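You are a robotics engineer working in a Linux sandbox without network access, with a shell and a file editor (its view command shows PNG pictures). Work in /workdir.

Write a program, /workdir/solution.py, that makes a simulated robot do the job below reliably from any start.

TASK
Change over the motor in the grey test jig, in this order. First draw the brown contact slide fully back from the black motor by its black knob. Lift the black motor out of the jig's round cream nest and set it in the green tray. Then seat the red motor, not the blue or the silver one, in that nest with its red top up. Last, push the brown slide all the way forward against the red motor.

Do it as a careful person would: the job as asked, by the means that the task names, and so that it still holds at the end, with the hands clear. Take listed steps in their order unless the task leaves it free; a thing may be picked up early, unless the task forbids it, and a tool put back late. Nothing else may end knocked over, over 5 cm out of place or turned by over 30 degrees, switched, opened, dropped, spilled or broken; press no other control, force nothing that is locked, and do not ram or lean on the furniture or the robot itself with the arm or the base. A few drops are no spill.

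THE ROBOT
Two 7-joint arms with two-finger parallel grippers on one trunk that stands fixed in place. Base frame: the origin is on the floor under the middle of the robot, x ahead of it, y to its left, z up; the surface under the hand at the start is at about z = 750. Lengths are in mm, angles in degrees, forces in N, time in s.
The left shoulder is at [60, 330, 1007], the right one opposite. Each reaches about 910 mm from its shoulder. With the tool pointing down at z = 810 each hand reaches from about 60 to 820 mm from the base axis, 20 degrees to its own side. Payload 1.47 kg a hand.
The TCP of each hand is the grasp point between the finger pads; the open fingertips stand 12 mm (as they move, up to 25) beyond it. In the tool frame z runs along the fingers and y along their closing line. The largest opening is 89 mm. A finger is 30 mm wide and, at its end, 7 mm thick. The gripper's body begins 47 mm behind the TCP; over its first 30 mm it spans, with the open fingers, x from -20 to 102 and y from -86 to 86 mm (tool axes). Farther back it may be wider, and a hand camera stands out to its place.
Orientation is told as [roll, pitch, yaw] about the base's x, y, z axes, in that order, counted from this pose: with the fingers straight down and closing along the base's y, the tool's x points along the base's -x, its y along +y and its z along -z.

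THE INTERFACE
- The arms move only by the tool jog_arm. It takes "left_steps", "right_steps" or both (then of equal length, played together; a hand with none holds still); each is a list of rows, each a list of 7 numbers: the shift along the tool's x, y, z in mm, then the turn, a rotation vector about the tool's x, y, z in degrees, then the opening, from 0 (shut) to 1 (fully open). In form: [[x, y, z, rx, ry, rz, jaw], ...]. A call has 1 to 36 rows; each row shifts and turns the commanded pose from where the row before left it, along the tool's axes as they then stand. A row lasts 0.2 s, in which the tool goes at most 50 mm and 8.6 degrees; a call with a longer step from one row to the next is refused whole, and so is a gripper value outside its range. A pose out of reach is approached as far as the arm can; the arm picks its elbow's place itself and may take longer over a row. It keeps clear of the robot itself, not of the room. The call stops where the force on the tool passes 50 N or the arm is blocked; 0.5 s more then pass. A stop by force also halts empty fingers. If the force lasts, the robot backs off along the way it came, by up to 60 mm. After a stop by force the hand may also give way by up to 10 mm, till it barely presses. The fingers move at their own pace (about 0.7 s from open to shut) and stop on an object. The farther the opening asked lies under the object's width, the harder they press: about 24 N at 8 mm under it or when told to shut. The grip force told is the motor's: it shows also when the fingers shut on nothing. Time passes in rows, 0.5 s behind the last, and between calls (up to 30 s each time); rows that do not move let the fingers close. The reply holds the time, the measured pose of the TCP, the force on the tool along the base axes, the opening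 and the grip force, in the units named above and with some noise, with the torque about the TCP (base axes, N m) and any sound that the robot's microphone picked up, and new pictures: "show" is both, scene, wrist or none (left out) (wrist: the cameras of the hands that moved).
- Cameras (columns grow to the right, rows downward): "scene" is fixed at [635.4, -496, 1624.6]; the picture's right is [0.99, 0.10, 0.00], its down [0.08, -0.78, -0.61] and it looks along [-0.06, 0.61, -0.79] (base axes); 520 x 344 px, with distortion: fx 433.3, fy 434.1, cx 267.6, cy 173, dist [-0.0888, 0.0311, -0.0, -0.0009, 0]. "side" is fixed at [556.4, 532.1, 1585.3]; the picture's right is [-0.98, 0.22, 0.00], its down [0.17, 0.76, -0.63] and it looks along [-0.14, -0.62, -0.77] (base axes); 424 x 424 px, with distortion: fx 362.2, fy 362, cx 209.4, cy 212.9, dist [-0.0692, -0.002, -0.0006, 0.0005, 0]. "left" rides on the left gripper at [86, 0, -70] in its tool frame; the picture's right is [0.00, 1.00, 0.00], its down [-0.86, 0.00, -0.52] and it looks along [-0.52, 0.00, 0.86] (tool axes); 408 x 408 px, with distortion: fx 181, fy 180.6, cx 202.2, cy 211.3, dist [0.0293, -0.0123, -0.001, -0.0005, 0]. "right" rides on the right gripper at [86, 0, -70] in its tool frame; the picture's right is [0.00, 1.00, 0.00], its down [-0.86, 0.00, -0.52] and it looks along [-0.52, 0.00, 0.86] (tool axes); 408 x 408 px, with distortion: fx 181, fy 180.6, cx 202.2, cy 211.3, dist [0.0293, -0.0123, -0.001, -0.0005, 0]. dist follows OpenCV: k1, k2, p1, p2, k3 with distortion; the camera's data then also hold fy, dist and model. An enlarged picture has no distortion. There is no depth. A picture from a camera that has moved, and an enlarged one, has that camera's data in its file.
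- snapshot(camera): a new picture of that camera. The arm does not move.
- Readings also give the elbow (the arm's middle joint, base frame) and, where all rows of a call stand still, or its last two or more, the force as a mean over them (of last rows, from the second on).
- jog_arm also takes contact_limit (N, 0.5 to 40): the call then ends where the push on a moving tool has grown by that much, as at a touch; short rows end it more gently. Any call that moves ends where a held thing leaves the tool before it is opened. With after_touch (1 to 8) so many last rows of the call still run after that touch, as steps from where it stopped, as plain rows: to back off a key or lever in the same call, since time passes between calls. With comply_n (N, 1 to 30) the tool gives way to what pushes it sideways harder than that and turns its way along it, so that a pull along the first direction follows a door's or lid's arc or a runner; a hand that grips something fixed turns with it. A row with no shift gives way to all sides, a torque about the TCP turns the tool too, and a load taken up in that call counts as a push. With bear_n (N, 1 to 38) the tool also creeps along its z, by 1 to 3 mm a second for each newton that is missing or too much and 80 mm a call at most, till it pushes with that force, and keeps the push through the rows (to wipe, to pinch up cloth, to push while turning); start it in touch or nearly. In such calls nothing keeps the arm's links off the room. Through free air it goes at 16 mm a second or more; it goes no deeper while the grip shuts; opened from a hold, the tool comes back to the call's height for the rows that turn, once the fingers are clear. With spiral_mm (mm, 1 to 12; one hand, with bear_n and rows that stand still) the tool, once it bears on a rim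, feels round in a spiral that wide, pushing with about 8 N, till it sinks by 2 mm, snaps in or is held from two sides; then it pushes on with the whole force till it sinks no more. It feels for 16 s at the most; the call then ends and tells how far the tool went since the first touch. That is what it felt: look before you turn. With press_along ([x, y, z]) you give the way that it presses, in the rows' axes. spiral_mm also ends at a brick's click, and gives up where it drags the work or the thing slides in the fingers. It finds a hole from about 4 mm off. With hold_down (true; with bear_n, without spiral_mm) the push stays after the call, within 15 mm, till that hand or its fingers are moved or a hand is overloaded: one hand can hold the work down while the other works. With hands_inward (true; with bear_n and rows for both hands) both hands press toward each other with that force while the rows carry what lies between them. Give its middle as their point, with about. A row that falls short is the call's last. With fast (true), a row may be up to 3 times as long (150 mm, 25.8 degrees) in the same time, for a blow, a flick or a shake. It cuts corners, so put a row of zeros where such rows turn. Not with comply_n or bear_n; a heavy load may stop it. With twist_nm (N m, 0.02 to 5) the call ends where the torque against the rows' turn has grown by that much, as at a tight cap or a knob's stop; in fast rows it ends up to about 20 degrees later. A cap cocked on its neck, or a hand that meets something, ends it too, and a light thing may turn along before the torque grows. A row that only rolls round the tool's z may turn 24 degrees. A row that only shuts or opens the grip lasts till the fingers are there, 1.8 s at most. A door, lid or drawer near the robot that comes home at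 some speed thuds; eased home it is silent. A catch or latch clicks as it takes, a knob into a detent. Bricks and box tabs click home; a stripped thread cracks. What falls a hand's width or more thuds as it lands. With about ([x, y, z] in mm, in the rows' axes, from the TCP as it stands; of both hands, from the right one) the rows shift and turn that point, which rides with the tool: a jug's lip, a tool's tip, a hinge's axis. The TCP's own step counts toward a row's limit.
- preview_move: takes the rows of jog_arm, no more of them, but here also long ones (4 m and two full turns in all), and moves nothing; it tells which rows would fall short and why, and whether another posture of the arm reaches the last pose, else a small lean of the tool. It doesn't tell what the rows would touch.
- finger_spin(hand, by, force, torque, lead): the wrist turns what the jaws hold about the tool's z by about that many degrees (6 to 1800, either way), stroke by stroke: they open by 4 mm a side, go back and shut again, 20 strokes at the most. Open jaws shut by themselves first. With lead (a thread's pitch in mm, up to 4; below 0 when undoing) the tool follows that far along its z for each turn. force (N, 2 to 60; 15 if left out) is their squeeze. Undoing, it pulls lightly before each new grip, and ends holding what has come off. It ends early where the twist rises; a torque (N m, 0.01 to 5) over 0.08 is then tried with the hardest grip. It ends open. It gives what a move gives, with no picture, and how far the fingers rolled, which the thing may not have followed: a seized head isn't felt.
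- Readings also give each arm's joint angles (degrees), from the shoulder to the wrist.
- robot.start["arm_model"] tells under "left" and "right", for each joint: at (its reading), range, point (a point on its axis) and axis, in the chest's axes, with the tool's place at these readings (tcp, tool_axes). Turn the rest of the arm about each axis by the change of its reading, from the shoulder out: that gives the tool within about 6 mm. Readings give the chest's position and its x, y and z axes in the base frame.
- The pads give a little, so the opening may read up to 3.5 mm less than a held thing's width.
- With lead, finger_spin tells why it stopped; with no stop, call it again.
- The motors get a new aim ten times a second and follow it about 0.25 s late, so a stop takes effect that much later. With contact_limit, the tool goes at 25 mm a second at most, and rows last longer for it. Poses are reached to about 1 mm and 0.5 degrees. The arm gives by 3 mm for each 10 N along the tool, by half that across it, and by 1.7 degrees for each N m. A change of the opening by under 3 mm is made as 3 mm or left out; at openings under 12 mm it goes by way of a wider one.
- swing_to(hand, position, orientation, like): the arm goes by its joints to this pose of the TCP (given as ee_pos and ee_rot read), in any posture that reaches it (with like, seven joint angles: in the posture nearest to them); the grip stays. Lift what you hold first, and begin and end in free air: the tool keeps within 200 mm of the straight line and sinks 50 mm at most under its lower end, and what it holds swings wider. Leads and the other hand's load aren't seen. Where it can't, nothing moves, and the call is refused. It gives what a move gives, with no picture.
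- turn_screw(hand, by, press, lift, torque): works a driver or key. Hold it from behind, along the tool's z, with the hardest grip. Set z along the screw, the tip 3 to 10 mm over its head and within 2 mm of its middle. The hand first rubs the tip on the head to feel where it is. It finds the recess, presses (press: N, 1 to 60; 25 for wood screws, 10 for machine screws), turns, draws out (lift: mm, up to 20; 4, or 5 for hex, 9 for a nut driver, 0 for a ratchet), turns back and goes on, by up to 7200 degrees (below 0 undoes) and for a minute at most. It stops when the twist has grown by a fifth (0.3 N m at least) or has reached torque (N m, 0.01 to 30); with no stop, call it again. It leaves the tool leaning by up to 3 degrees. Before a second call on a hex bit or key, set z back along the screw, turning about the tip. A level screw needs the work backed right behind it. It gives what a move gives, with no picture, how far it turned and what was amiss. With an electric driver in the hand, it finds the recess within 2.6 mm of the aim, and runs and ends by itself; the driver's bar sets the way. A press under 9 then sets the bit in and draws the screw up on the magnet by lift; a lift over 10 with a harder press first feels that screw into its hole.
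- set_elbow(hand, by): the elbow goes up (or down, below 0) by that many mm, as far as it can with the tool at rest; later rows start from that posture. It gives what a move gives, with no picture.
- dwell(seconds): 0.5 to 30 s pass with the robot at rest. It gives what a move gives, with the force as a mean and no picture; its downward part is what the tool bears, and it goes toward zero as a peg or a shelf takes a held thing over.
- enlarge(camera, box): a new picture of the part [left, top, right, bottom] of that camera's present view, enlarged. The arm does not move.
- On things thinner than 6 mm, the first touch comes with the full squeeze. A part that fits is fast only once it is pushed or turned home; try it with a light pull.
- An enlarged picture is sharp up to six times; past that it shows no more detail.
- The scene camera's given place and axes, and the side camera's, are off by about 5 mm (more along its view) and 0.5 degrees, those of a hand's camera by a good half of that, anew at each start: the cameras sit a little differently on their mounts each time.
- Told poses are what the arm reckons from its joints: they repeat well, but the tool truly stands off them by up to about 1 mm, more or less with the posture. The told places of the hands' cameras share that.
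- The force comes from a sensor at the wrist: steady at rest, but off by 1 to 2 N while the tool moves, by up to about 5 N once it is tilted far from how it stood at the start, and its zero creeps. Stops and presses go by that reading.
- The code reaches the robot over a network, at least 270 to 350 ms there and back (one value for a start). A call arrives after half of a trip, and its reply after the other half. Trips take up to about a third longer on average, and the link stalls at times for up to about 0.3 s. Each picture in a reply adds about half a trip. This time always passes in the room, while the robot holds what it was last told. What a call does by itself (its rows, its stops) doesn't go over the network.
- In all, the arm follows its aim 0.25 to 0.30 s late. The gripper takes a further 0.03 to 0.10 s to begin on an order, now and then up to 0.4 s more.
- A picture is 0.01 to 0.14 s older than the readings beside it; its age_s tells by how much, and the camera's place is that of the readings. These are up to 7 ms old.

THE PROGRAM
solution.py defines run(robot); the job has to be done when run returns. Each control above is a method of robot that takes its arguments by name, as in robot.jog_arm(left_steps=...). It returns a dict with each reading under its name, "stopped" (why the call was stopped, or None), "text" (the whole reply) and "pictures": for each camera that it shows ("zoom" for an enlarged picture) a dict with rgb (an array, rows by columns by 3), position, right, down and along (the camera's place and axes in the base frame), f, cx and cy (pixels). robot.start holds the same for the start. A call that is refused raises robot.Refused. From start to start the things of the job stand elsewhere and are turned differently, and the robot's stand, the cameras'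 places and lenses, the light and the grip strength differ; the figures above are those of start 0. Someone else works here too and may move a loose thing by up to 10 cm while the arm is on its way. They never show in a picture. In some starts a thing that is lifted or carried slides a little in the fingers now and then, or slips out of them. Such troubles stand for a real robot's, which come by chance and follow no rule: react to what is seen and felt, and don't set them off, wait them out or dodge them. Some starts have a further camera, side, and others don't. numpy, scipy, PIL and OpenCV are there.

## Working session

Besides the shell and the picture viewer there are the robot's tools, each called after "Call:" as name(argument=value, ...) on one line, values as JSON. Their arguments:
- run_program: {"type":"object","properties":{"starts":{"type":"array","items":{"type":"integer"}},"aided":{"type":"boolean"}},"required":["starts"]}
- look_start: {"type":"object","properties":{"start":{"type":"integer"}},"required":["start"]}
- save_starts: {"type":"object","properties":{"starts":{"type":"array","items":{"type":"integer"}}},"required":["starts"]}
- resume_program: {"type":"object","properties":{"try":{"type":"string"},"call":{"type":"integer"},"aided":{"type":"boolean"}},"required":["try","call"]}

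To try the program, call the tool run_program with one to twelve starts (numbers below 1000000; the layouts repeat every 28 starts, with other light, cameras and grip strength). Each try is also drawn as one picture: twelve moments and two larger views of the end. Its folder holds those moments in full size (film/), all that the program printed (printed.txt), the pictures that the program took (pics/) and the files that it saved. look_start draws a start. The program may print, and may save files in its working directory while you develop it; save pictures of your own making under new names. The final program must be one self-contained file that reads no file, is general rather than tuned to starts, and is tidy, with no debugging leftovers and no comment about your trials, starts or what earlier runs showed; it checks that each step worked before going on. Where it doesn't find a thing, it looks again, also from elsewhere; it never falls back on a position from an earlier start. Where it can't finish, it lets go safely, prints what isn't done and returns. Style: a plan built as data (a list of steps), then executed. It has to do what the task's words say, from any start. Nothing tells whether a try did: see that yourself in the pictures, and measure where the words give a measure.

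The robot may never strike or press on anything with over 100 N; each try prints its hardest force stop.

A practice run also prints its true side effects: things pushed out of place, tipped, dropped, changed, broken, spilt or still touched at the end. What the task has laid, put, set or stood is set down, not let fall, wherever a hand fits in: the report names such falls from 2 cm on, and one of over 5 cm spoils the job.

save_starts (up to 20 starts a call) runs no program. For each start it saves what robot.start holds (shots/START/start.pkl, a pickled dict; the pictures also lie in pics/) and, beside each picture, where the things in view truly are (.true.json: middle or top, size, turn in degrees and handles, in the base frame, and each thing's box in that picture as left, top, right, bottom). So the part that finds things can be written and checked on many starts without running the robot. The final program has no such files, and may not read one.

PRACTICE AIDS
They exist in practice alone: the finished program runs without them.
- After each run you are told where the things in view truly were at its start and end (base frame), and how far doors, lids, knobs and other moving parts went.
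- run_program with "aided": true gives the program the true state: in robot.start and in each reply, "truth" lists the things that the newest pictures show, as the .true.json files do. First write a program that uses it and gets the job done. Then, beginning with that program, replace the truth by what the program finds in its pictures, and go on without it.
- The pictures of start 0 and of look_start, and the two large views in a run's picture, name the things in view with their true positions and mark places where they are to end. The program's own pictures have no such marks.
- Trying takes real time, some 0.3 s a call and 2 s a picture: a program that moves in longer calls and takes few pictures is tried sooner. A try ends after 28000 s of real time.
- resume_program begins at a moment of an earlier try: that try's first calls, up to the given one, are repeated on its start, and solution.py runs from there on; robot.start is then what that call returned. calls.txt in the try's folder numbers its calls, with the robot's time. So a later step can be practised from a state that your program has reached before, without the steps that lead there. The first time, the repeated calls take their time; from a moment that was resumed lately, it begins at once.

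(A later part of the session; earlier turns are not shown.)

View /workdir/pics/ih.png

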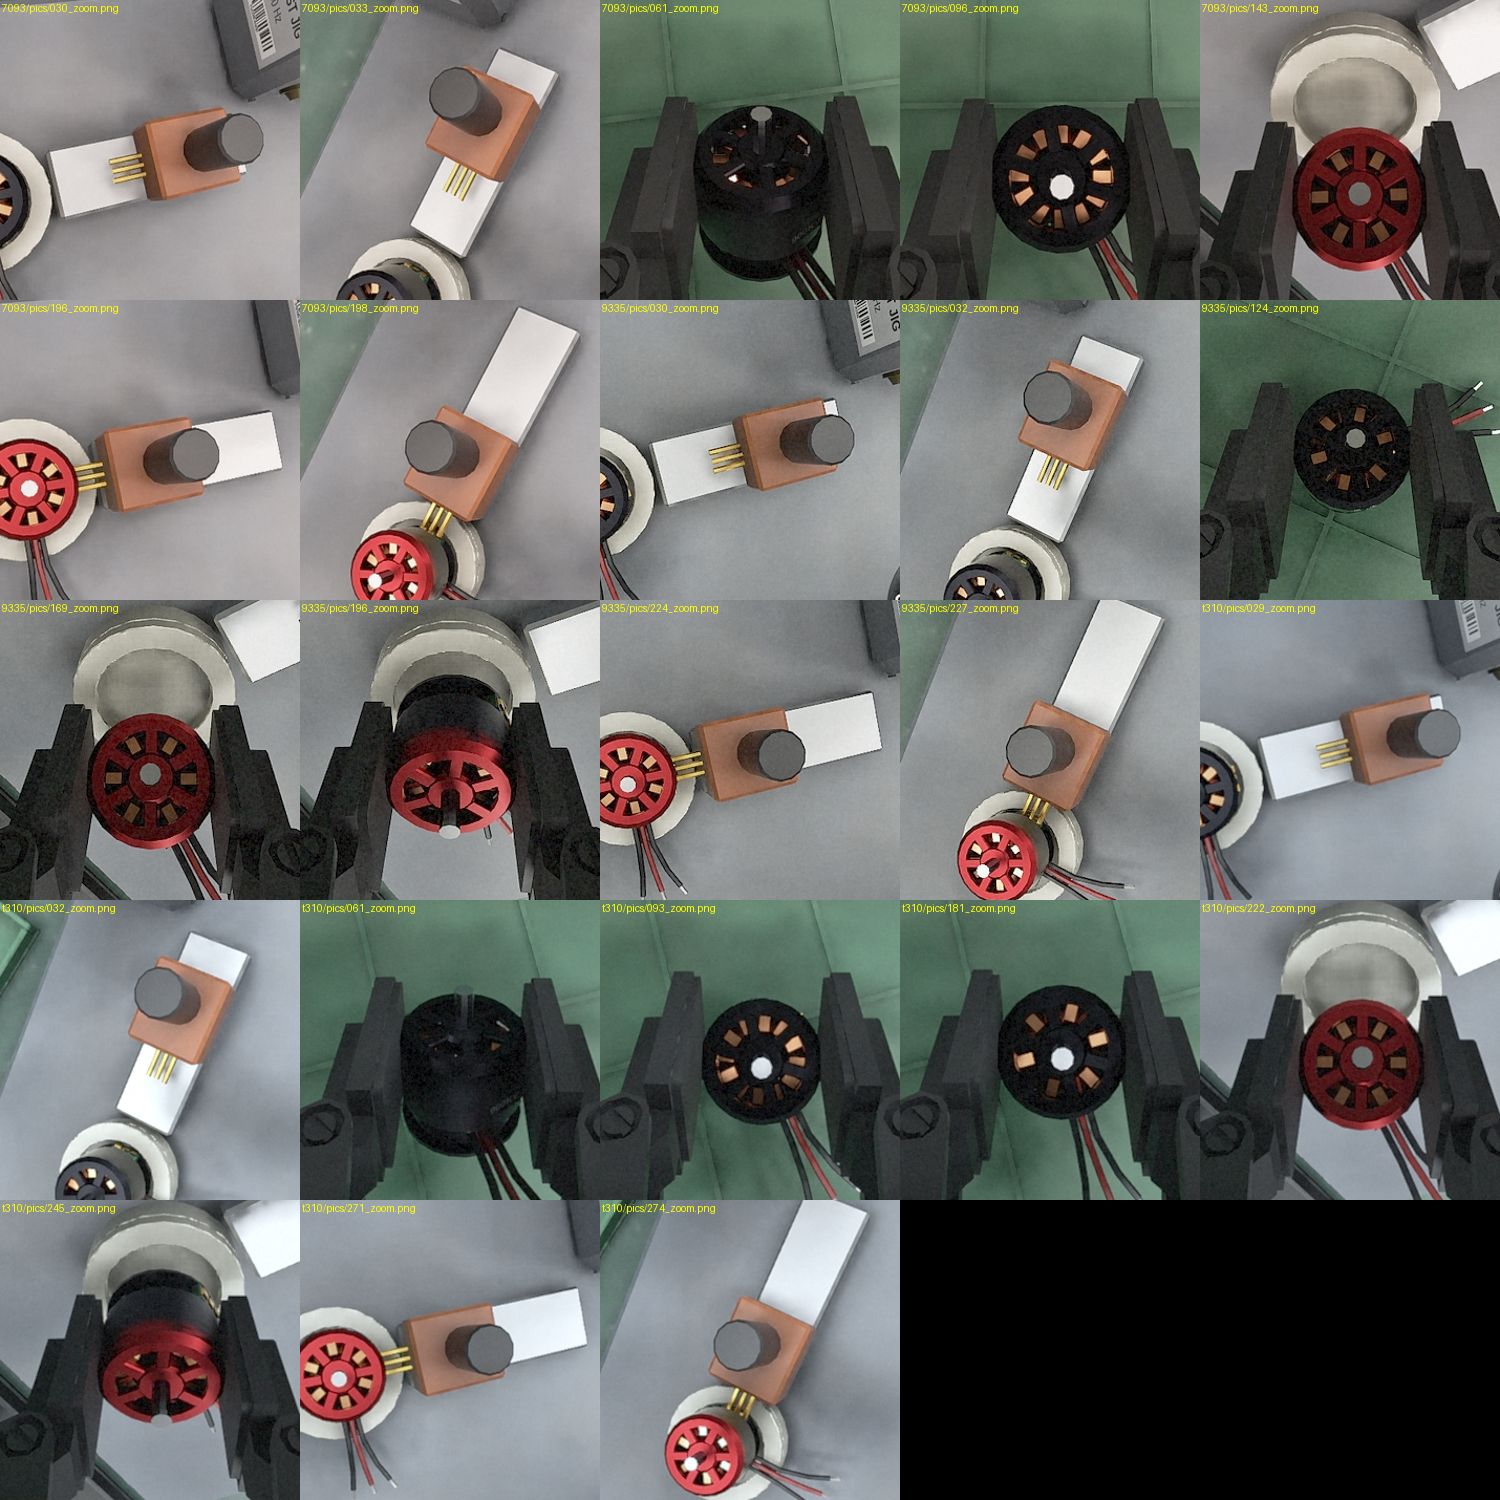

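```bash
cd /workdir && python - <<'E'
import glob,re
for f in sorted(glob.glob('runs/*/trace.txt')):
    out=[]; col='?'; first=False
    for l in open(f):
        if l.startswith('> pick_up'): col=l.split()[3][0]; first=True
        if l.startswith('PRACTICE'): out.append(col+':P'); first=False
        if l.startswith('feel') and '4.00)' in l and first:
            out.append('%s:%.0f'%(col,float(l.split('->')[1].split()[0])-10)); first=False
        if l.startswith('STOP') and 'left the tool' in l: out.append(col+':OUT@'+re.search(r'row (\d+)',l)[1]); first=False
    if any('OUT' in o or (o[2:].isdigit() and int(o[2:])>1) for o in out): print(f[5:-10],*out)
E
grep -c "left the tool" runs/*/printed.txt | grep -v ":0"
```

```text
008_start105 b:0 r:5
010_start200 b:P b:P b:P b:-1 b:OUT@18 b:1 r:OUT@9 r:P r:-1 r:2 r:0 r:0 r:0 r:0 r:0 r:1 r:-0 r:2 r:0 r:P r:1
010_start201 b:P b:P b:1 b:0 r:P r:P r:2 r:P r:1 r:3 r:3 r:3
010_start202 b:P b:1 r:P r:6 r:P r:P r:1
010_start203 b:P b:-1 b:OUT@7
011_start302 b:2 r:P r:2
011_start303 b:4 r:P r:1
012_start202 b:P b:-0 b:1 r:P r:-0 r:P r:2
012_start203 b:P b:12 b:2 r:P r:2
012_start310 b:P b:P b:P b:-0 b:3 r:P r:OUT@8 r:OUT@10 r:-0 r:P
012_start319 b:P b:P b:-0 b:2 r:P r:1
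013_start427 b:2 r:-0
013_start431 b:0 r:OUT@11 r:OUT@12 r:1
013_start437 b:4 r:0
013_start443 b:OUT@7 b:1 b:0 r:1
015_start310 b:P b:P b:-0 r:P r:P r:0 r:OUT@10 r:-0
015_start312 b:P b:0 r:P r:P r:2 r:1 r:1
015_start313 b:P b:0 r:P r:2
015_start328 b:P b:P b:1 r:P r:P r:-1 r:2
015_start427 b:P b:0 b:2 r:P r:3 r:-1
016_start340 ?:P b:2 b:P r:-2
016_start350 ?:P b:3 b:2 b:P r:1
016_start353 ?:P b:100
024_start345 ?:P b:OUT@17 b:1 b:P r:0
028_start311 b:P b:1 b:1 r:P r:P r:3 r:1
028_start312 b:P b:1 r:P r:P r:5
029_start310 b:OUT@21 b:1 b:1 r:P r:P r:2
029_start312 b:P b:110 b:110 b:110 b:110 b:110 b:110 b:110 b:110 b:110 b:110
029_start313 b:P b:P b:-0 r:P r:2
030_start203 b:P b:3 b:2 r:P r:P r:1
030_start340 b:P b:-1 b:2 r:P r:1
032_start17093 b:P b:-1 r:P r:OUT@7 r:-0
032_start19335 b:P b:OUT@13 b:OUT@16 b:19 r:P r:0
032_start310 b:P b:10 b:OUT@19 b:OUT@6 b:0 r:P r:OUT@11 r:1
runs/005_start9/printed.txt:1
runs/010_start200/printed.txt:2
runs/010_start203/printed.txt:1
runs/012_start310/printed.txt:2
runs/013_start431/printed.txt:2
runs/013_start443/printed.txt:1
runs/015_start310/printed.txt:1
runs/024_start345/printed.txt:1
runs/025_start7063/printed.txt:3
runs/029_start310/printed.txt:1
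runs/031_start14005/printed.txt:3
runs/031_start15128/printed.txt:2
runs/032_start17093/printed.txt:1
runs/032_start19335/printed.txt:2
runs/032_start310/printed.txt:3
```

```bash
cd /workdir && ./build.sh && wc -l solution.py && awk 'length>120' solution.py | wc -l && python -m pyflakes solution.py 2>&1 | head; cat build.sh; diff <(cat dev/src_v5/*.py) <(cat src/*.py) | head -300
```

```text
1378 solution.py
0
python3.13: No module named pyflakes
#!/bin/bash
cd /workdir; (for f in src/a_geom.py src/b_view.py src/c_find.py src/d_move.py; do cat $f; echo; done; cat src/e_job.py "$@") > solution.py
93c93
< GRIPS_IN_A_ROW = 3
---
> GRIPS_IN_A_ROW = 4
932c932
<               for roll, lean in product(range(0, 180, 15), (75.0, 90.0, 105.0))]
---
>               for roll, lean in product(range(0, 180, 15), range(45, 136, 15))]
959c959,961
<     costs = np.array([cost + grips.costs + np.hypot(picks, strain(goal.then(grips.tools), goal.p))
---
>     usable = np.flatnonzero(picks < np.inf)
>     tools = grips.tool(usable)
>     costs = np.array([cost + grips.costs[usable] + np.hypot(picks[usable], strain(goal.then(tools), goal.p))
962c964
<         goal, index = goals[cell // len(picks)][1], cell % len(picks)
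---
>         goal, index = goals[cell // len(usable)][1], usable[cell % len(usable)]
989c991
<     """Places on the jig's deck to take a new grip: standing, or else lying so that it can be stood up."""
---
>     """Places on the jig's deck to take a new grip: standing, or else lying, best with its top toward the robot."""
995c997
<     for turn in range(-60, 61, 15):
---
>     for turn in range(-180, 180, 15):
997c999,1000
<         goals.append((LAY_ON_DECK_COST + abs(turn), Frame(spot + MOTOR_R * UP - axes @ MOTOR_MIDDLE, axes)))
---
>         cost = LAY_ON_DECK_COST + abs(turn) + 10.0 * max(abs(turn) - 60.0, 0.0)
>         goals.append((cost, Frame(spot + MOTOR_R * UP - axes @ MOTOR_MIDDLE, axes)))
1123a1127,1132
>     def sees_at(self, colour, motor, least):
>         """Whether a new picture bears out this share of the motor's outline where it is thought to be."""
>         view = self.zoom(motor.world(MOTOR_MIDDLE), 60.0)
>         seen, quality = fit_motor([view], motor, colour, [3, 3, 1, 1, 1], (6, 3, 1.5))
>         return quality > least and np.linalg.norm(seen.p - motor.p) < 4.0
> 
1168,1170c1177,1182
<     def is_untried(self, pick, place):
<         return not (any(alike(pick, pose) for pose in self.missed)
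<                     or any(alike(pick, start) and alike(place, end) for start, end in self.in_vain))
---
>     def untried_ways(self, colour, motor, goals, grips):
>         for grip, opening, goal in ways_to_move(self.room(colour), motor, goals, grips):
>             pick, place = motor.then(grip), goal.then(grip)
>             if not (any(alike(pick, pose) for pose in self.missed)
>                     or any(alike(pick, start) and alike(place, end) for start, end in self.in_vain)):
>                 yield grip, opening, goal
1174,1176c1186
<         ways = ((grip, opening, goal) for grip, opening, goal in ways_to_move(self.room(colour), motor, goals, grips)
<                 if self.is_untried(motor.then(grip), goal.then(grip)))
<         for grip, opening, goal in islice(ways, 25):
---
>         for grip, opening, goal in islice(self.untried_ways(colour, motor, goals, grips), 25):
1188,1190c1198
<         view = self.zoom(motor.world(MOTOR_MIDDLE), 60.0)
<         now, quality = fit_motor([view], motor, colour, [3, 3, 1, 1, 1], (6, 3, 1.5))
<         if quality < 0.5 or np.linalg.norm(now.p - motor.p) > 4.0:
---
>         if not self.sees_at(colour, motor, 0.5):
1247c1255,1256
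<         grip, opening, goal = self.choose_way(colour, motor, goals + regrip_goals(self.jig, motor), self.grips)
---
>         on_deck = regrip_goals(self.jig, motor)
>         grip, opening, goal = self.choose_way(colour, motor, goals + on_deck, self.grips)
1251a1261,1262
>         self.carry(colour, held, goal)
>         others = None
1254,1255c1265,1269
<         self.carry(colour, held, goal)
<         others = new_goals(goal) if final and new_goals else None
---
>         elif on_deck and not self.sees_at(colour, self.left.pose.then(held), 0.6):
>             print(f"  the {colour} motor has shifted in the fingers")
>             final, others = False, on_deck
>         elif new_goals:
>             others = new_goals(goal)
1283,1285c1297,1300
<         ways_to_right_it = ways_to_move(self.room(colour), motor, regrip_goals(self.jig, motor), self.grips)
<         if tilt_of(motor) > UPRIGHT and any(ways_to_right_it):
<             raise Failed(f"the {colour} motor does not stand upright in the green tray")
---
>         if tilt_of(motor) > UPRIGHT:
>             if any(self.untried_ways(colour, motor, regrip_goals(self.jig, motor), self.grips)):
>                 raise Failed(f"the {colour} motor does not stand upright in the green tray")
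>             print(f"  the {colour} motor lies in the green tray where the hand cannot stand it up")
```

```bash
cd /workdir && cat src/e_job.py
```

```text
# ---------------------------------------------------------------- the job

class Job:
    """What the robot knows of the room, and the things that it can do there."""

    def __init__(self, robot):
        self.robot = robot
        self.left, self.right = Hand(robot, "left"), Hand(robot, "right")
        self.lens = robot.start["pictures"]["left"]
        self.camera = Camera(self.lens, self.left.pose)
        self.grips = all_grips()
        self.jig = None
        self.drawn = 0.0
        self.tray = None
        self.motors = {}       # the middle of each motor where it was last seen, by colour
        self.missed = []       # the poses in which the hand did not get hold of a motor
        self.in_vain = []      # the (pick, place) poses of moves that are not to be tried again

    def room(self, without=None):
        return Room(self.jig, self.drawn, [at for colour, at in self.motors.items() if colour != without], self.tray)

    # ------------------------------------------------------------ looking

    def snapshot(self):
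        return View(self.robot.snapshot(camera="left")["pictures"]["left"], self.camera, self.left.gap)

    def zoom(self, point, radius):
        """An enlarged picture of what lies within a radius of a point."""
        x, y, depth = self.left.pose.then(self.camera.on_tool).local(point)
        middle = np.array([self.lens["cx"], self.lens["cy"]])
        box = middle + self.lens["f"] / depth * np.array([[x - radius, y - radius], [x + radius, y + radius]])
        box = np.clip(box, 0, len(self.lens["rgb"]) - 1).astype(int).ravel().tolist()
        return View(self.robot.enlarge(camera="left", box=box)["pictures"]["zoom"], self.camera, self.left.gap)

    def take_route(self, goal, without=None):
        route = self.room(without).route(self.left.pose, goal, hand_points(self.left.opening), TRAVEL_MARGIN)
        if route is None:
            raise Failed("the left hand has no clear way")
        self.left.move(*route, goal)

    def ease_arm(self):
        """A wound-up arm loses reach: unwind it, high in free air."""
        self.left.raise_elbow()
        if self.left.is_wound_up():
            with suppress(FellShort):
                self.take_route(LEFT_REST)
            if self.left.is_wound_up() and np.linalg.norm(self.left.pose.p - LEFT_REST.p) < 60.0:
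                with suppress(self.robot.Refused):
                    self.left.swing(LEFT_REST, REST_JOINTS)

    def travel(self, goal, opening=FULL_GAP, without=None):
        """Take the empty left hand to a pose, well clear of everything, and open it that far."""
        self.left.grip(min(opening, self.left.opening))
        self.ease_arm()
        self.take_route(goal, without)
        self.left.grip(opening)

    def look_round(self, point, distance, count, radius=None):
        """Up to three pictures of a point from different sides; enlarged to a radius about it, if one is given."""
        poses, views = self.room().viewpoints(point, distance), []
        if not poses:
            return views
        if turn_between(self.left.pose.R, poses[0].R) > turn_between(self.left.pose.R, poses[-1].R):
            poses.reverse()
        for share in VIEW_SHARES[count]:
            with suppress(FellShort):
                self.travel(poses[round(share * (len(poses) - 1))])
            views.append(self.zoom(point, radius) if radius else self.snapshot())
        return views

    def find_jig(self):
        self.right.move(RIGHT_REST)
        for place in SURVEY_PLACES:
            self.left.move(Frame(np.array(place), tool_axes(0.0)))
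            self.left.raise_elbow()
            for rough in spot_jig(self.snapshot()):
                views = []
                for offset, yaw, lean in JIG_VIEWS:
                    self.left.move(Frame(rough.p + offset, tool_axes(yaw, lean_toward(yaw + 180.0, lean))))
                    views.append(self.zoom(rough.world([0.0, KNOB_Y / 2, BLOCK_TOP]), 70.0))
                jig, quality = fit_jig(views, rough)
                if quality > 0.65:
                    self.jig = jig
                    self.motors = {"black": jig.world(MOTOR_MIDDLE)}
                    return
                self.camera.error = np.zeros(6)
        raise Failed("the jig is not to be seen")

    def find_slide(self):
        views = self.look_round(self.jig.world([0.0, BLOCK_Y - self.drawn / 2, BLOCK_TOP]), 90.0, 2, radius=85.0)
        found, quality = fit_slide(views, self.jig) if views else (None, 0.0)
        if quality < 0.6:
            raise Failed("the slide is not to be seen")
        self.drawn = float(np.clip(found, 0.0, SLIDE_TRAVEL))

    def find_tray(self):
        targets = [self.jig.world(place) for place in TRAY_SEARCH]
        for target in ([self.tray.p] if self.tray else []) + targets:
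            for view in self.look_round(target, 170.0, 1):
                tray = measure_tray(view)
                if tray:
                    self.tray = tray
                    return tray
        raise Failed("the green tray is not to be seen")

    def motor_candidates(self, colour):
        """Where the motor may be: where it was, then whatever looks like it there and farther afield."""
        last = [self.motors[colour]] if colour in self.motors else []
        yield from last
        for target in last + [self.jig.world(place) for place in MOTOR_SEARCH]:
            views = self.look_round(target, 150.0, 2)
            if views:
                self.motors.update(spot_spare_motors(views, self.room(), target))
                yield from islice(spot_motors(views, self.room(colour), target, colour), 3)

    def find_motor(self, colour):
        for middle in self.motor_candidates(colour):
            views = self.look_round(middle, 75.0, 3, radius=70.0)
            motor = measure_motor(views, self.room(colour), middle, colour) if views else None
            if motor:
                self.motors[colour] = motor.world(MOTOR_MIDDLE)
                return motor
        raise Failed(f"the {colour} motor is not to be seen")

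    def sees_at(self, colour, motor, least):
        """Whether a new picture bears out this share of the motor's outline where it is thought to be."""
        view = self.zoom(motor.world(MOTOR_MIDDLE), 60.0)
        seen, quality = fit_motor([view], motor, colour, [3, 3, 1, 1, 1], (6, 3, 1.5))
        return quality > least and np.linalg.norm(seen.p - motor.p) < 4.0

    # ------------------------------------------------------------ the slide

    def work_knob(self, drawn):
        """Grip the knob with the right hand and take it to a stop, pushing no harder than it takes."""
        def at_knob(back):
            return self.jig.then(Frame(np.array([0.0, KNOB_Y - back, KNOB_TOP + 4.0]), tool_axes(-15.0)))

        hand = self.right
        hand.opening = KNOB_OPENING
        hand.move(backed_off(at_knob(self.drawn), 120.0))
        hand.raise_elbow()
        hand.move(backed_off(at_knob(self.drawn), 30.0))
        if hand.feel(at_knob(self.drawn), 8.0) > 5.0:
            raise Failed("the fingers met something over the knob")
        hand.grip(KNOB_SQUEEZE)
        if abs(hand.gap - 2 * KNOB_R) > 5.0:
            raise Failed("the fingers missed the knob")
        beyond = at_knob(drawn + (OVERRUN if drawn else -OVERRUN))
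        for force, slack in SLIDE_PUSHES:
            if hand.feel(beyond, force, step=2.0) < OVERRUN + slack:
                break
        self.drawn = KNOB_Y - self.jig.local(hand.pose.p)[1]

    def move_slide(self, drawn):
        """Move the slide, and look where it has got to, whatever came of it."""
        self.travel(LEFT_REST)
        try:
            self.work_knob(drawn)
        finally:
            self.right.grip(KNOB_OPENING)
            self.right.move(self.right.pose.shifted(APPROACH * UP), step=15.0)
            self.right.move(self.right.pose.shifted(70.0 * UP), RIGHT_REST)
            self.find_slide()

    def check_slide(self, drawn):
        if abs(self.drawn - drawn) > 1.5:
            raise Failed(f"the slide is {abs(self.drawn - drawn):.0f} mm from its stop")

    # ------------------------------------------------------------ the motors

    def loaded_route(self, colour, held, start, goal):
        points = np.vstack([hand_points(2 * MOTOR_R), held.world(MOTOR_POINTS)])
        return self.room(colour).route(start, goal.then(held.inverse()), points, CARRY_MARGIN)

    def untried_ways(self, colour, motor, goals, grips):
        for grip, opening, goal in ways_to_move(self.room(colour), motor, goals, grips):
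            pick, place = motor.then(grip), goal.then(grip)
            if not (any(alike(pick, pose) for pose in self.missed)
                    or any(alike(pick, start) and alike(place, end) for start, end in self.in_vain)):
                yield grip, opening, goal

    def choose_way(self, colour, motor, goals, grips):
        """The best way to move a motor that the arm confirms and that has not failed before."""
        for grip, opening, goal in islice(self.untried_ways(colour, motor, goals, grips), 25):
            pick, place = motor.then(grip), goal.then(grip)
            if self.loaded_route(colour, grip.inverse(), pick, goal) and self.left.can_reach(
                    backed_off(pick), pick, place.shifted(30.0 * UP), place.shifted(-5.0 * UP), backed_off(place)):
                return grip, opening, goal
            self.in_vain.append((pick, place))
        self.missed.clear()
        raise Failed(f"the hand cannot get at the {colour} motor and its place")

    def pick_up(self, colour, motor, grip, opening):
        """Returns the motor's place in the tool frame."""
        self.travel(backed_off(motor.then(grip)), opening, without=colour)
        if not self.sees_at(colour, motor, 0.5):
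            raise Failed(f"the {colour} motor is no longer where it was")
        if self.left.feel(motor.then(grip), 6.0) > 5.0:
            self.left.move(backed_off(self.left.pose), step=10.0)
            raise Failed(f"the fingers met something beside the {colour} motor")
        self.left.grip(SQUEEZE)
        if not self.holds_motor():
            raise Failed(f"the fingers missed the {colour} motor")
        if self.left.gap > opening - 2 * FINGER_ROOM + 2.3:
            raise Failed(f"the fingers caught something along with the {colour} motor")
        held = self.left.pose.inverse().then(motor)
        return Frame(np.array([held.p[0], grip.inverse().p[1], held.p[2]]), grip.R.T)

    def holds_motor(self):
        return self.left.opening == SQUEEZE and self.left.gap > 2 * MOTOR_R - 6.0

    def carry(self, colour, held, goal):
        """Take the motor in the hand to just over its goal, low over what lies between."""
        route = self.loaded_route(colour, held, self.left.pose, goal)
        if route is None:
            raise Failed(f"there is no clear way for the {colour} motor")
        try:
            self.left.move(route[0], step=5.0)
            self.left.move(*route, step=15.0, turn=6.0)
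        finally:
            self.note_motor_below(colour, self.left.pose.then(held))
        if not self.holds_motor():
            raise Failed(f"the {colour} motor slipped out of the fingers")

    def note_motor_below(self, colour, motor):
        middle = motor.world(MOTOR_MIDDLE)
        self.motors[colour] = np.r_[middle[:2], self.room(colour).level(middle) + MOTOR_R]

    def lower(self, place, probes):
        """Lower the held motor till it touches; while that is on a rim, lift it and try just beside."""
        across, heights = place.R[:, 1], []
        for x, y in probes:
            aim = place.shifted(x * np.cross(across, UP) + y * across)
            if heights:
                self.left.move(self.left.pose.shifted((RING_TOP + 2.0) * UP), step=4.0)
            self.left.move(aim.shifted((self.left.pose.p[2] - aim.p[2]) * UP), step=4.0, turn=3.0)
            self.left.feel(aim.shifted(-10.0 * UP), 4.0, step=2.0)
            heights.append(self.left.pose.p[2] - place.p[2])
            if heights[-1] < max(0.5 * RING_TOP, max(heights) - 0.7 * RING_TOP):
                return

    def let_go(self, opening):
        self.left.grip(opening)
        self.left.move(backed_off(self.left.pose), step=10.0)

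    def move_motor(self, colour, motor, goals, new_goals=None):
        """Move a motor to one of the goals, or else to where it can be gripped anew; True for a goal.

        new_goals(goal) is asked just before it is set down, and tells others if that one no longer serves.
        """
        if tilt_of(motor) < 5.0:
            motor = tipped_to(motor, 0.0)
        on_deck = regrip_goals(self.jig, motor)
        grip, opening, goal = self.choose_way(colour, motor, goals + on_deck, self.grips)
        final = any(goal is wanted for _, wanted in goals)
        self.missed.append(motor.then(grip))
        held = self.pick_up(colour, motor, grip, opening)
        self.missed.clear()
        self.carry(colour, held, goal)
        others = None
        if not final:
            self.in_vain.append((motor.then(grip), goal.then(grip)))
        elif on_deck and not self.sees_at(colour, self.left.pose.then(held), 0.6):
            print(f"  the {colour} motor has shifted in the fingers")
            final, others = False, on_deck
        elif new_goals:
            others = new_goals(goal)
        if others:
            same_grip = Grips(Frame(grip.p[None], grip.R[None]), np.array([opening]), np.zeros(1))
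            goal = self.choose_way(colour, self.left.pose.then(held), others, same_grip)[2]
            self.carry(colour, held, goal)
        in_nest = np.linalg.norm(goal.p - self.jig.p) < NEST_R
        self.lower(goal.then(held.inverse()), NEST_PROBES if in_nest else [(0, 0)])
        self.motors[colour] = goal.world(MOTOR_MIDDLE)
        self.let_go(opening)
        return final

    def tray_goals_if_moved(self, goal):
        tray = measure_tray(self.snapshot())
        if tray is None or inside_tray(tray, goal) > 3.0:
            return None
        self.tray = tray
        return tray_goals(tray)

    def put_in_tray(self, colour):
        for _ in range(GRIPS_IN_A_ROW):
            goals = tray_goals(self.find_tray())
            if self.move_motor(colour, self.find_motor(colour), goals, self.tray_goals_if_moved):
                return

    def check_in_tray(self, colour):
        motor = self.find_motor(colour)
        if inside_tray(self.find_tray(), motor) < -2.0:
            raise Failed(f"the {colour} motor is not inside the green tray")
        if tilt_of(motor) > UPRIGHT:
            if any(self.untried_ways(colour, motor, regrip_goals(self.jig, motor), self.grips)):
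                raise Failed(f"the {colour} motor does not stand upright in the green tray")
            print(f"  the {colour} motor lies in the green tray where the hand cannot stand it up")

    def seat_in_nest(self, colour):
        goals = [(20.0 * abs(yaw), seat_of(self.jig).then(level_frame(np.zeros(3), yaw))) for yaw in (0, -10, 10)]
        for _ in range(GRIPS_IN_A_ROW):
            if self.move_motor(colour, self.find_motor(colour), goals):
                return

    def check_in_nest(self, colour):
        motor = seat_of(self.jig).inverse().then(self.find_motor(colour))
        *aside, rise = motor.world(MOTOR_MIDDLE) - MOTOR_MIDDLE
        if rise > 0.9 or np.hypot(*aside) > 5.0 or tilt_of(motor) > UPRIGHT:
            raise Failed(f"the {colour} motor does not sit in the nest")
        if abs(azimuth(motor.R[:, 0])) > 25.0:
            raise Failed(f"the {colour} motor's contacts do not face the slide")

    def make_safe(self):
        """Set down whatever the left hand still grips, right where it is."""
        if self.holds_motor():
            self.left.feel(self.left.pose.shifted(-120.0 * UP), 4.0)
        if self.left.opening == SQUEEZE:
            self.let_go(SHAFT_TOP + 2 * FINGER_ROOM)

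    def clear_hands(self):
        self.travel(LEFT_REST)
        self.right.move(RIGHT_REST)


@dataclass
class Step:
    """One step of the job; act and check raise Failed where it did not work."""
    name: str
    act: Callable
    check: Callable = None
    arguments: tuple = ()
    tries: int = 3


PLAN = [
    Step("find the jig", Job.find_jig),
    Step("draw the slide back", Job.move_slide, Job.check_slide, (SLIDE_TRAVEL,)),
    Step("set the black motor in the green tray", Job.put_in_tray, Job.check_in_tray, ("black",), tries=8),
    Step("seat the red motor in the nest", Job.seat_in_nest, Job.check_in_nest, ("red",), tries=8),
    Step("push the slide forward", Job.move_slide, Job.check_slide, (0.0,)),
    Step("take the hands clear", Job.clear_hands),
]


def attempt(job, action, *arguments):
    """Run one action; tells whether it worked."""
    try:
        action(job, *arguments)
    except (Failed, job.robot.Refused) as trouble:
        print(f"  {trouble}")
        return False
    return True


def carry_out(job, step):
    for _ in range(step.tries):
        if all(attempt(job, action, *step.arguments) for action in (step.act, step.check) if action):
            return True
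        attempt(job, Job.make_safe)
    return step.check is not None and attempt(job, step.check, *step.arguments)


def run(robot):
    job = Job(robot)
    for index, step in enumerate(PLAN):
        if not carry_out(job, step):
            if job.jig:
                attempt(job, Job.clear_hands)
            print("Not done: " + "; ".join(left.name for left in PLAN[index:]))
            return
        print(f"Done: {step.name}")
```

Call:
run_program(starts=[28021,29030,30012,31021,32030,33011,34005,35003,36016,37003,38015,39005])

```text
start 28021: the program ran to its end; ended at 262 s after 111 calls; force stops 0; side effects: none; picture: runs/033_start28021/film.png
truly, at the start (base frame, mm): run test jig contact slide middle [565.0, -80.0, 815.0], slid to 36.0 (shut 0.0, open 36.0); nutless brushless motor middle [546.0, -30.0, 802.0], turned -90.0 degrees; tested motor tray top [795.0, 33.0, 754.0], turned 42.0 degrees; nutless brushless motor middle [416.0, 135.0, 758.0], turned -96.0 degrees; run test jig nest top [565.0, -30.0, 797.0], turned -90.0 degrees; motor rotor middle [435.0, 133.0, 774.0], turned to 0.0 degrees (shut 0.0, open 360.0); run test jig throttle dial middle [460.0, -190.0, 798.0], turned to 0.0 degrees (shut 0.0, open 150.0); motor rotor middle [524.0, 129.0, 774.0], turned to 0.0 degrees (shut 0.0, open 360.0); motor rotor middle [522.0, 192.0, 774.0], turned to 0.0 degrees (shut 0.0, open 360.0); untested motor tray middle [460.0, 162.0, 757.0], turned -90.0 degrees; nutless brushless motor middle [505.0, 127.0, 758.0], turned -85.0 degrees; nutless brushless motor middle [503.0, 192.0, 758.0], turned -91.0 degrees; motor rotor middle [565.0, -30.0, 817.0], turned to 0.0 degrees (shut 0.0, open 360.0); clip lead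 middle [362.0, -370.0, 725.0]; clip lead middle [371.0, -382.0, 726.0]; clip lead middle [382.0, -397.0, 729.0]
truly, at the end (base frame, mm): run test jig contact slide middle [565.0, -80.0, 815.0], slid to 36.0 (shut 0.0, open 36.0); nutless brushless motor middle [777.0, 32.0, 759.0], turned -77.0 degrees; tested motor tray top [795.0, 33.0, 754.0], turned 42.0 degrees; nutless brushless motor middle [547.0, -33.0, 802.0], turned -84.0 degrees; run test jig nest top [565.0, -30.0, 797.0], turned -90.0 degrees; motor rotor middle [522.0, 192.0, 774.0], turned to -0.0 degrees (shut 0.0, open 360.0); untested motor tray middle [460.0, 162.0, 757.0], turned -90.0 degrees; nutless brushless motor middle [503.0, 192.0, 758.0], turned -91.0 degrees; motor rotor middle [524.0, 129.0, 774.0], turned to 0.0 degrees (shut 0.0, open 360.0); nutless brushless motor middle [505.0, 127.0, 758.0], turned -85.0 degrees; motor tray pack middle [508.0, 400.0, 715.0], turned -90.0 degrees; clip lead middle [382.0, -397.0, 729.0]; clip lead middle [371.0, -382.0, 726.0]; clip lead middle [362.0, -370.0, 725.0]; run test jig throttle dial middle [460.0, -190.0, 798.0], turned to 0.0 degrees (shut 0.0, open 150.0); motor rotor middle [566.0, -31.0, 817.0], turned to 2.1 degrees (shut 0.0, open 360.0)
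truly, parts that move: run test jig contact slide slides from 0 (shut) to 36 (open) mm: 36 at the start, -0 to 36 on the way, 36 at the end; motor rotor turns from 0 (shut) to 360 (open) degrees: 0 at the start, 0 to 0 on the way, 0 at the end; run test jig throttle dial turns from 0 (shut) to 150 (open) degrees: 0 at the start, 0 to 0 on the way, 0 at the end; motor rotor turns from 0 (shut) to 360 (open) degrees: 0 at the start, 0 to 0 on the way, 0 at the end; motor rotor turns from 0 (shut) to 360 (open) degrees: 0 at the start, 0 to 0 on the way, -0 at the end; motor rotor turns from 0 (shut) to 360 (open) degrees: 0 at the start, 0 to 0.3 on the way, 0.3 at the end; motor rotor turns from 0 (shut) to 360 (open) degrees: 0.3 at the start, 0.3 to 0.3 on the way, 0.3 at the end; motor rotor turns from 0 (shut) to 360 (open) degrees: 0.3 at the start, 0.3 to 0.3 on the way, 0.3 at the end
Done: find the jig
Done: draw the slide back
Done: set the black motor in the green tray
Done: seat the red motor in the nest
Done: push the slide forward
Done: take the hands clear

start 29030: the program ran to its end; ended at 248 s after 106 calls; force stops 0; side effects: none; picture: runs/033_start29030/film.png
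truly, at the start (base frame, mm): run test jig contact slide middle [515.0, -80.0, 815.0], slid to 36.0 (shut 0.0, open 36.0); nutless brushless motor middle [496.0, -30.0, 802.0], turned -90.0 degrees; tested motor tray top [793.0, 45.0, 754.0], turned -101.0 degrees; nutless brushless motor middle [366.0, 135.0, 758.0], turned -96.0 degrees; run test jig nest top [515.0, -30.0, 797.0], turned -90.0 degrees; run test jig throttle dial middle [410.0, -190.0, 798.0], turned to 0.0 degrees (shut 0.0, open 150.0); motor rotor middle [474.0, 129.0, 774.0], turned to 0.0 degrees (shut 0.0, open 360.0); motor rotor middle [472.0, 192.0, 774.0], turned to 0.0 degrees (shut 0.0, open 360.0); motor rotor middle [385.0, 133.0, 774.0], turned to 0.0 degrees (shut 0.0, open 360.0); nutless brushless motor middle [455.0, 127.0, 758.0], turned -85.0 degrees; nutless brushless motor middle [453.0, 192.0, 758.0], turned -91.0 degrees; untested motor tray middle [410.0, 162.0, 757.0], turned -90.0 degrees; motor rotor middle [515.0, -30.0, 817.0], turned to 0.0 degrees (shut 0.0, open 360.0); spare test lead middle [717.0, -260.0, 1117.0], turned -90.0 degrees; spare test lead middle [717.0, -290.0, 1107.0], turned -90.0 degrees; spare test lead middle [717.0, -320.0, 1097.0], turned -90.0 degrees
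truly, at the end (base frame, mm): run test jig contact slide middle [515.0, -80.0, 815.0], slid to 36.0 (shut 0.0, open 36.0); nutless brushless motor middle [774.0, 41.0, 759.0], turned -71.0 degrees; tested motor tray top [793.0, 45.0, 754.0], turned -101.0 degrees; nutless brushless motor middle [496.0, -31.0, 802.0], turned -89.0 degrees; run test jig nest top [515.0, -30.0, 797.0], turned -90.0 degrees; motor rotor middle [472.0, 192.0, 774.0], turned to 0.0 degrees (shut 0.0, open 360.0); nutless brushless motor middle [453.0, 192.0, 758.0], turned -91.0 degrees; untested motor tray middle [410.0, 162.0, 757.0], turned -90.0 degrees; motor rotor middle [474.0, 129.0, 774.0], turned to 0.0 degrees (shut 0.0, open 360.0); nutless brushless motor middle [455.0, 127.0, 758.0], turned -85.0 degrees; motor tray pack middle [458.0, 400.0, 715.0], turned -90.0 degrees; clip lead middle [332.0, -397.0, 729.0]; clip lead middle [321.0, -382.0, 726.0]; run test jig throttle dial middle [410.0, -190.0, 798.0], turned to 0.0 degrees (shut 0.0, open 150.0); clip lead middle [312.0, -370.0, 725.0]; motor rotor middle [515.0, -31.0, 817.0], turned to 1.6 degrees (shut 0.0, open 360.0)
truly, parts that move: run test jig contact slide slides from 0 (shut) to 36 (open) mm: 36 at the start, -0 to 36 on the way, 36 at the end; run test jig throttle dial turns from 0 (shut) to 150 (open) degrees: 0 at the start, 0 to 0 on the way, 0 at the end; motor rotor turns from 0 (shut) to 360 (open) degrees: 0 at the start, 0 to 0 on the way, 0 at the end; motor rotor turns from 0 (shut) to 360 (open) degrees: 0 at the start, 0 to 0 on the way, 0 at the end; motor rotor turns from 0 (shut) to 360 (open) degrees: 0 at the start, 0 to 0 on the way, 0 at the end; motor rotor turns from 0 (shut)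 to 360 (open) degrees: 0 at the start, 0 to 0.1 on the way, 0.1 at the end; motor rotor turns from 0 (shut) to 360 (open) degrees: 0.1 at the start, 0.1 to 0.1 on the way, 0.1 at the end; motor rotor turns from 0 (shut) to 360 (open) degrees: -0.1 at the start, -0.1 to -0.1 on the way, -0.1 at the end
Done: find the jig
Done: draw the slide back
Done: set the black motor in the green tray
Done: seat the red motor in the nest
Done: push the slide forward
Done: take the hands clear

start 30012: the program ran to its end; ended at 316 s after 137 calls; force stops 0; side effects: none; picture: runs/033_start30012/film.png
truly, at the start (base frame, mm): run test jig contact slide middle [615.0, -80.0, 815.0], slid to 36.0 (shut 0.0, open 36.0); nutless brushless motor middle [596.0, -30.0, 802.0], turned -90.0 degrees; tested motor tray top [850.0, 45.0, 754.0], turned 1.0 degrees; nutless brushless motor middle [466.0, 135.0, 758.0], turned -96.0 degrees; run test jig nest top [615.0, -30.0, 797.0], turned -90.0 degrees; run test jig throttle dial middle [510.0, -190.0, 798.0], turned to 0.0 degrees (shut 0.0, open 150.0); motor rotor middle [485.0, 133.0, 774.0], turned to 0.0 degrees (shut 0.0, open 360.0); motor rotor middle [615.0, -30.0, 817.0], turned to 0.0 degrees (shut 0.0, open 360.0); clip lead middle [412.0, -370.0, 725.0]; clip lead middle [421.0, -382.0, 726.0]; untested motor tray middle [510.0, 162.0, 757.0], turned -90.0 degrees; clip lead middle [432.0, -397.0, 729.0]; motor rotor middle [574.0, 129.0, 774.0], turned to 0.0 degrees (shut 0.0, open 360.0); motor rotor middle [572.0, 192.0, 774.0], turned to 0.0 degrees (shut 0.0, open 360.0); nutless brushless motor middle [555.0, 127.0, 758.0], turned -85.0 degrees; nutless brushless motor middle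 [553.0, 192.0, 758.0], turned -91.0 degrees
truly, at the end (base frame, mm): run test jig contact slide middle [615.0, -80.0, 815.0], slid to 36.0 (shut 0.0, open 36.0); nutless brushless motor middle [835.0, 40.0, 759.0], turned -75.0 degrees; tested motor tray top [850.0, 45.0, 754.0], turned 1.0 degrees; nutless brushless motor middle [596.0, -30.0, 802.0], turned -90.0 degrees; run test jig nest top [615.0, -30.0, 797.0], turned -90.0 degrees; untested motor tray middle [510.0, 162.0, 757.0], turned -90.0 degrees; motor rotor middle [572.0, 192.0, 774.0], turned to -0.0 degrees (shut 0.0, open 360.0); nutless brushless motor middle [553.0, 192.0, 758.0], turned -91.0 degrees; motor rotor middle [574.0, 129.0, 774.0], turned to -0.0 degrees (shut 0.0, open 360.0); nutless brushless motor middle [555.0, 127.0, 758.0], turned -85.0 degrees; motor tray pack middle [558.0, 400.0, 715.0], turned -90.0 degrees; clip lead middle [412.0, -370.0, 725.0]; clip lead middle [421.0, -382.0, 726.0]; clip lead middle [432.0, -397.0, 729.0]; run test jig throttle dial middle [510.0, -190.0, 798.0], turned to 0.0 degrees (shut 0.0, open 150.0); motor rotor middle [615.0, -30.0, 817.0], turned to -0.8 degrees (shut 0.0, open 360.0)
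truly, parts that move: run test jig contact slide slides from 0 (shut) to 36 (open) mm: 36 at the start, -0 to 36 on the way, 36 at the end; run test jig throttle dial turns from 0 (shut) to 150 (open) degrees: 0 at the start, 0 to 0 on the way, 0 at the end; motor rotor turns from 0 (shut) to 360 (open) degrees: 0 at the start, 0 to 0 on the way, 0 at the end; motor rotor turns from 0 (shut) to 360 (open) degrees: 0 at the start, -0.8 to 0 on the way, -0.8 at the end; motor rotor turns from 0 (shut) to 360 (open) degrees: 0 at the start, 0 to 0 on the way, -0 at the end; motor rotor turns from 0 (shut) to 360 (open) degrees: 0 at the start, 0 to 0 on the way, -0 at the end; motor rotor turns from 0 (shut) to 360 (open) degrees: 0.4 at the start, 0.4 to 0.4 on the way, 0.4 at the end; motor rotor turns from 0 (shut) to 360 (open) degrees: -0.2 at the start, -0.2 to -0.2 on the way, -0.2 at the end
Done: find the jig
Done: draw the slide back
  the black motor has shifted in the fingers
Done: set the black motor in the green tray
Done: seat the red motor in the nest
Done: push the slide forward
Done: take the hands clear

start 31021: the program ran to its end; ended at 349 s after 148 calls; force stops 0; side effects: none; picture: runs/033_start31021/film.png
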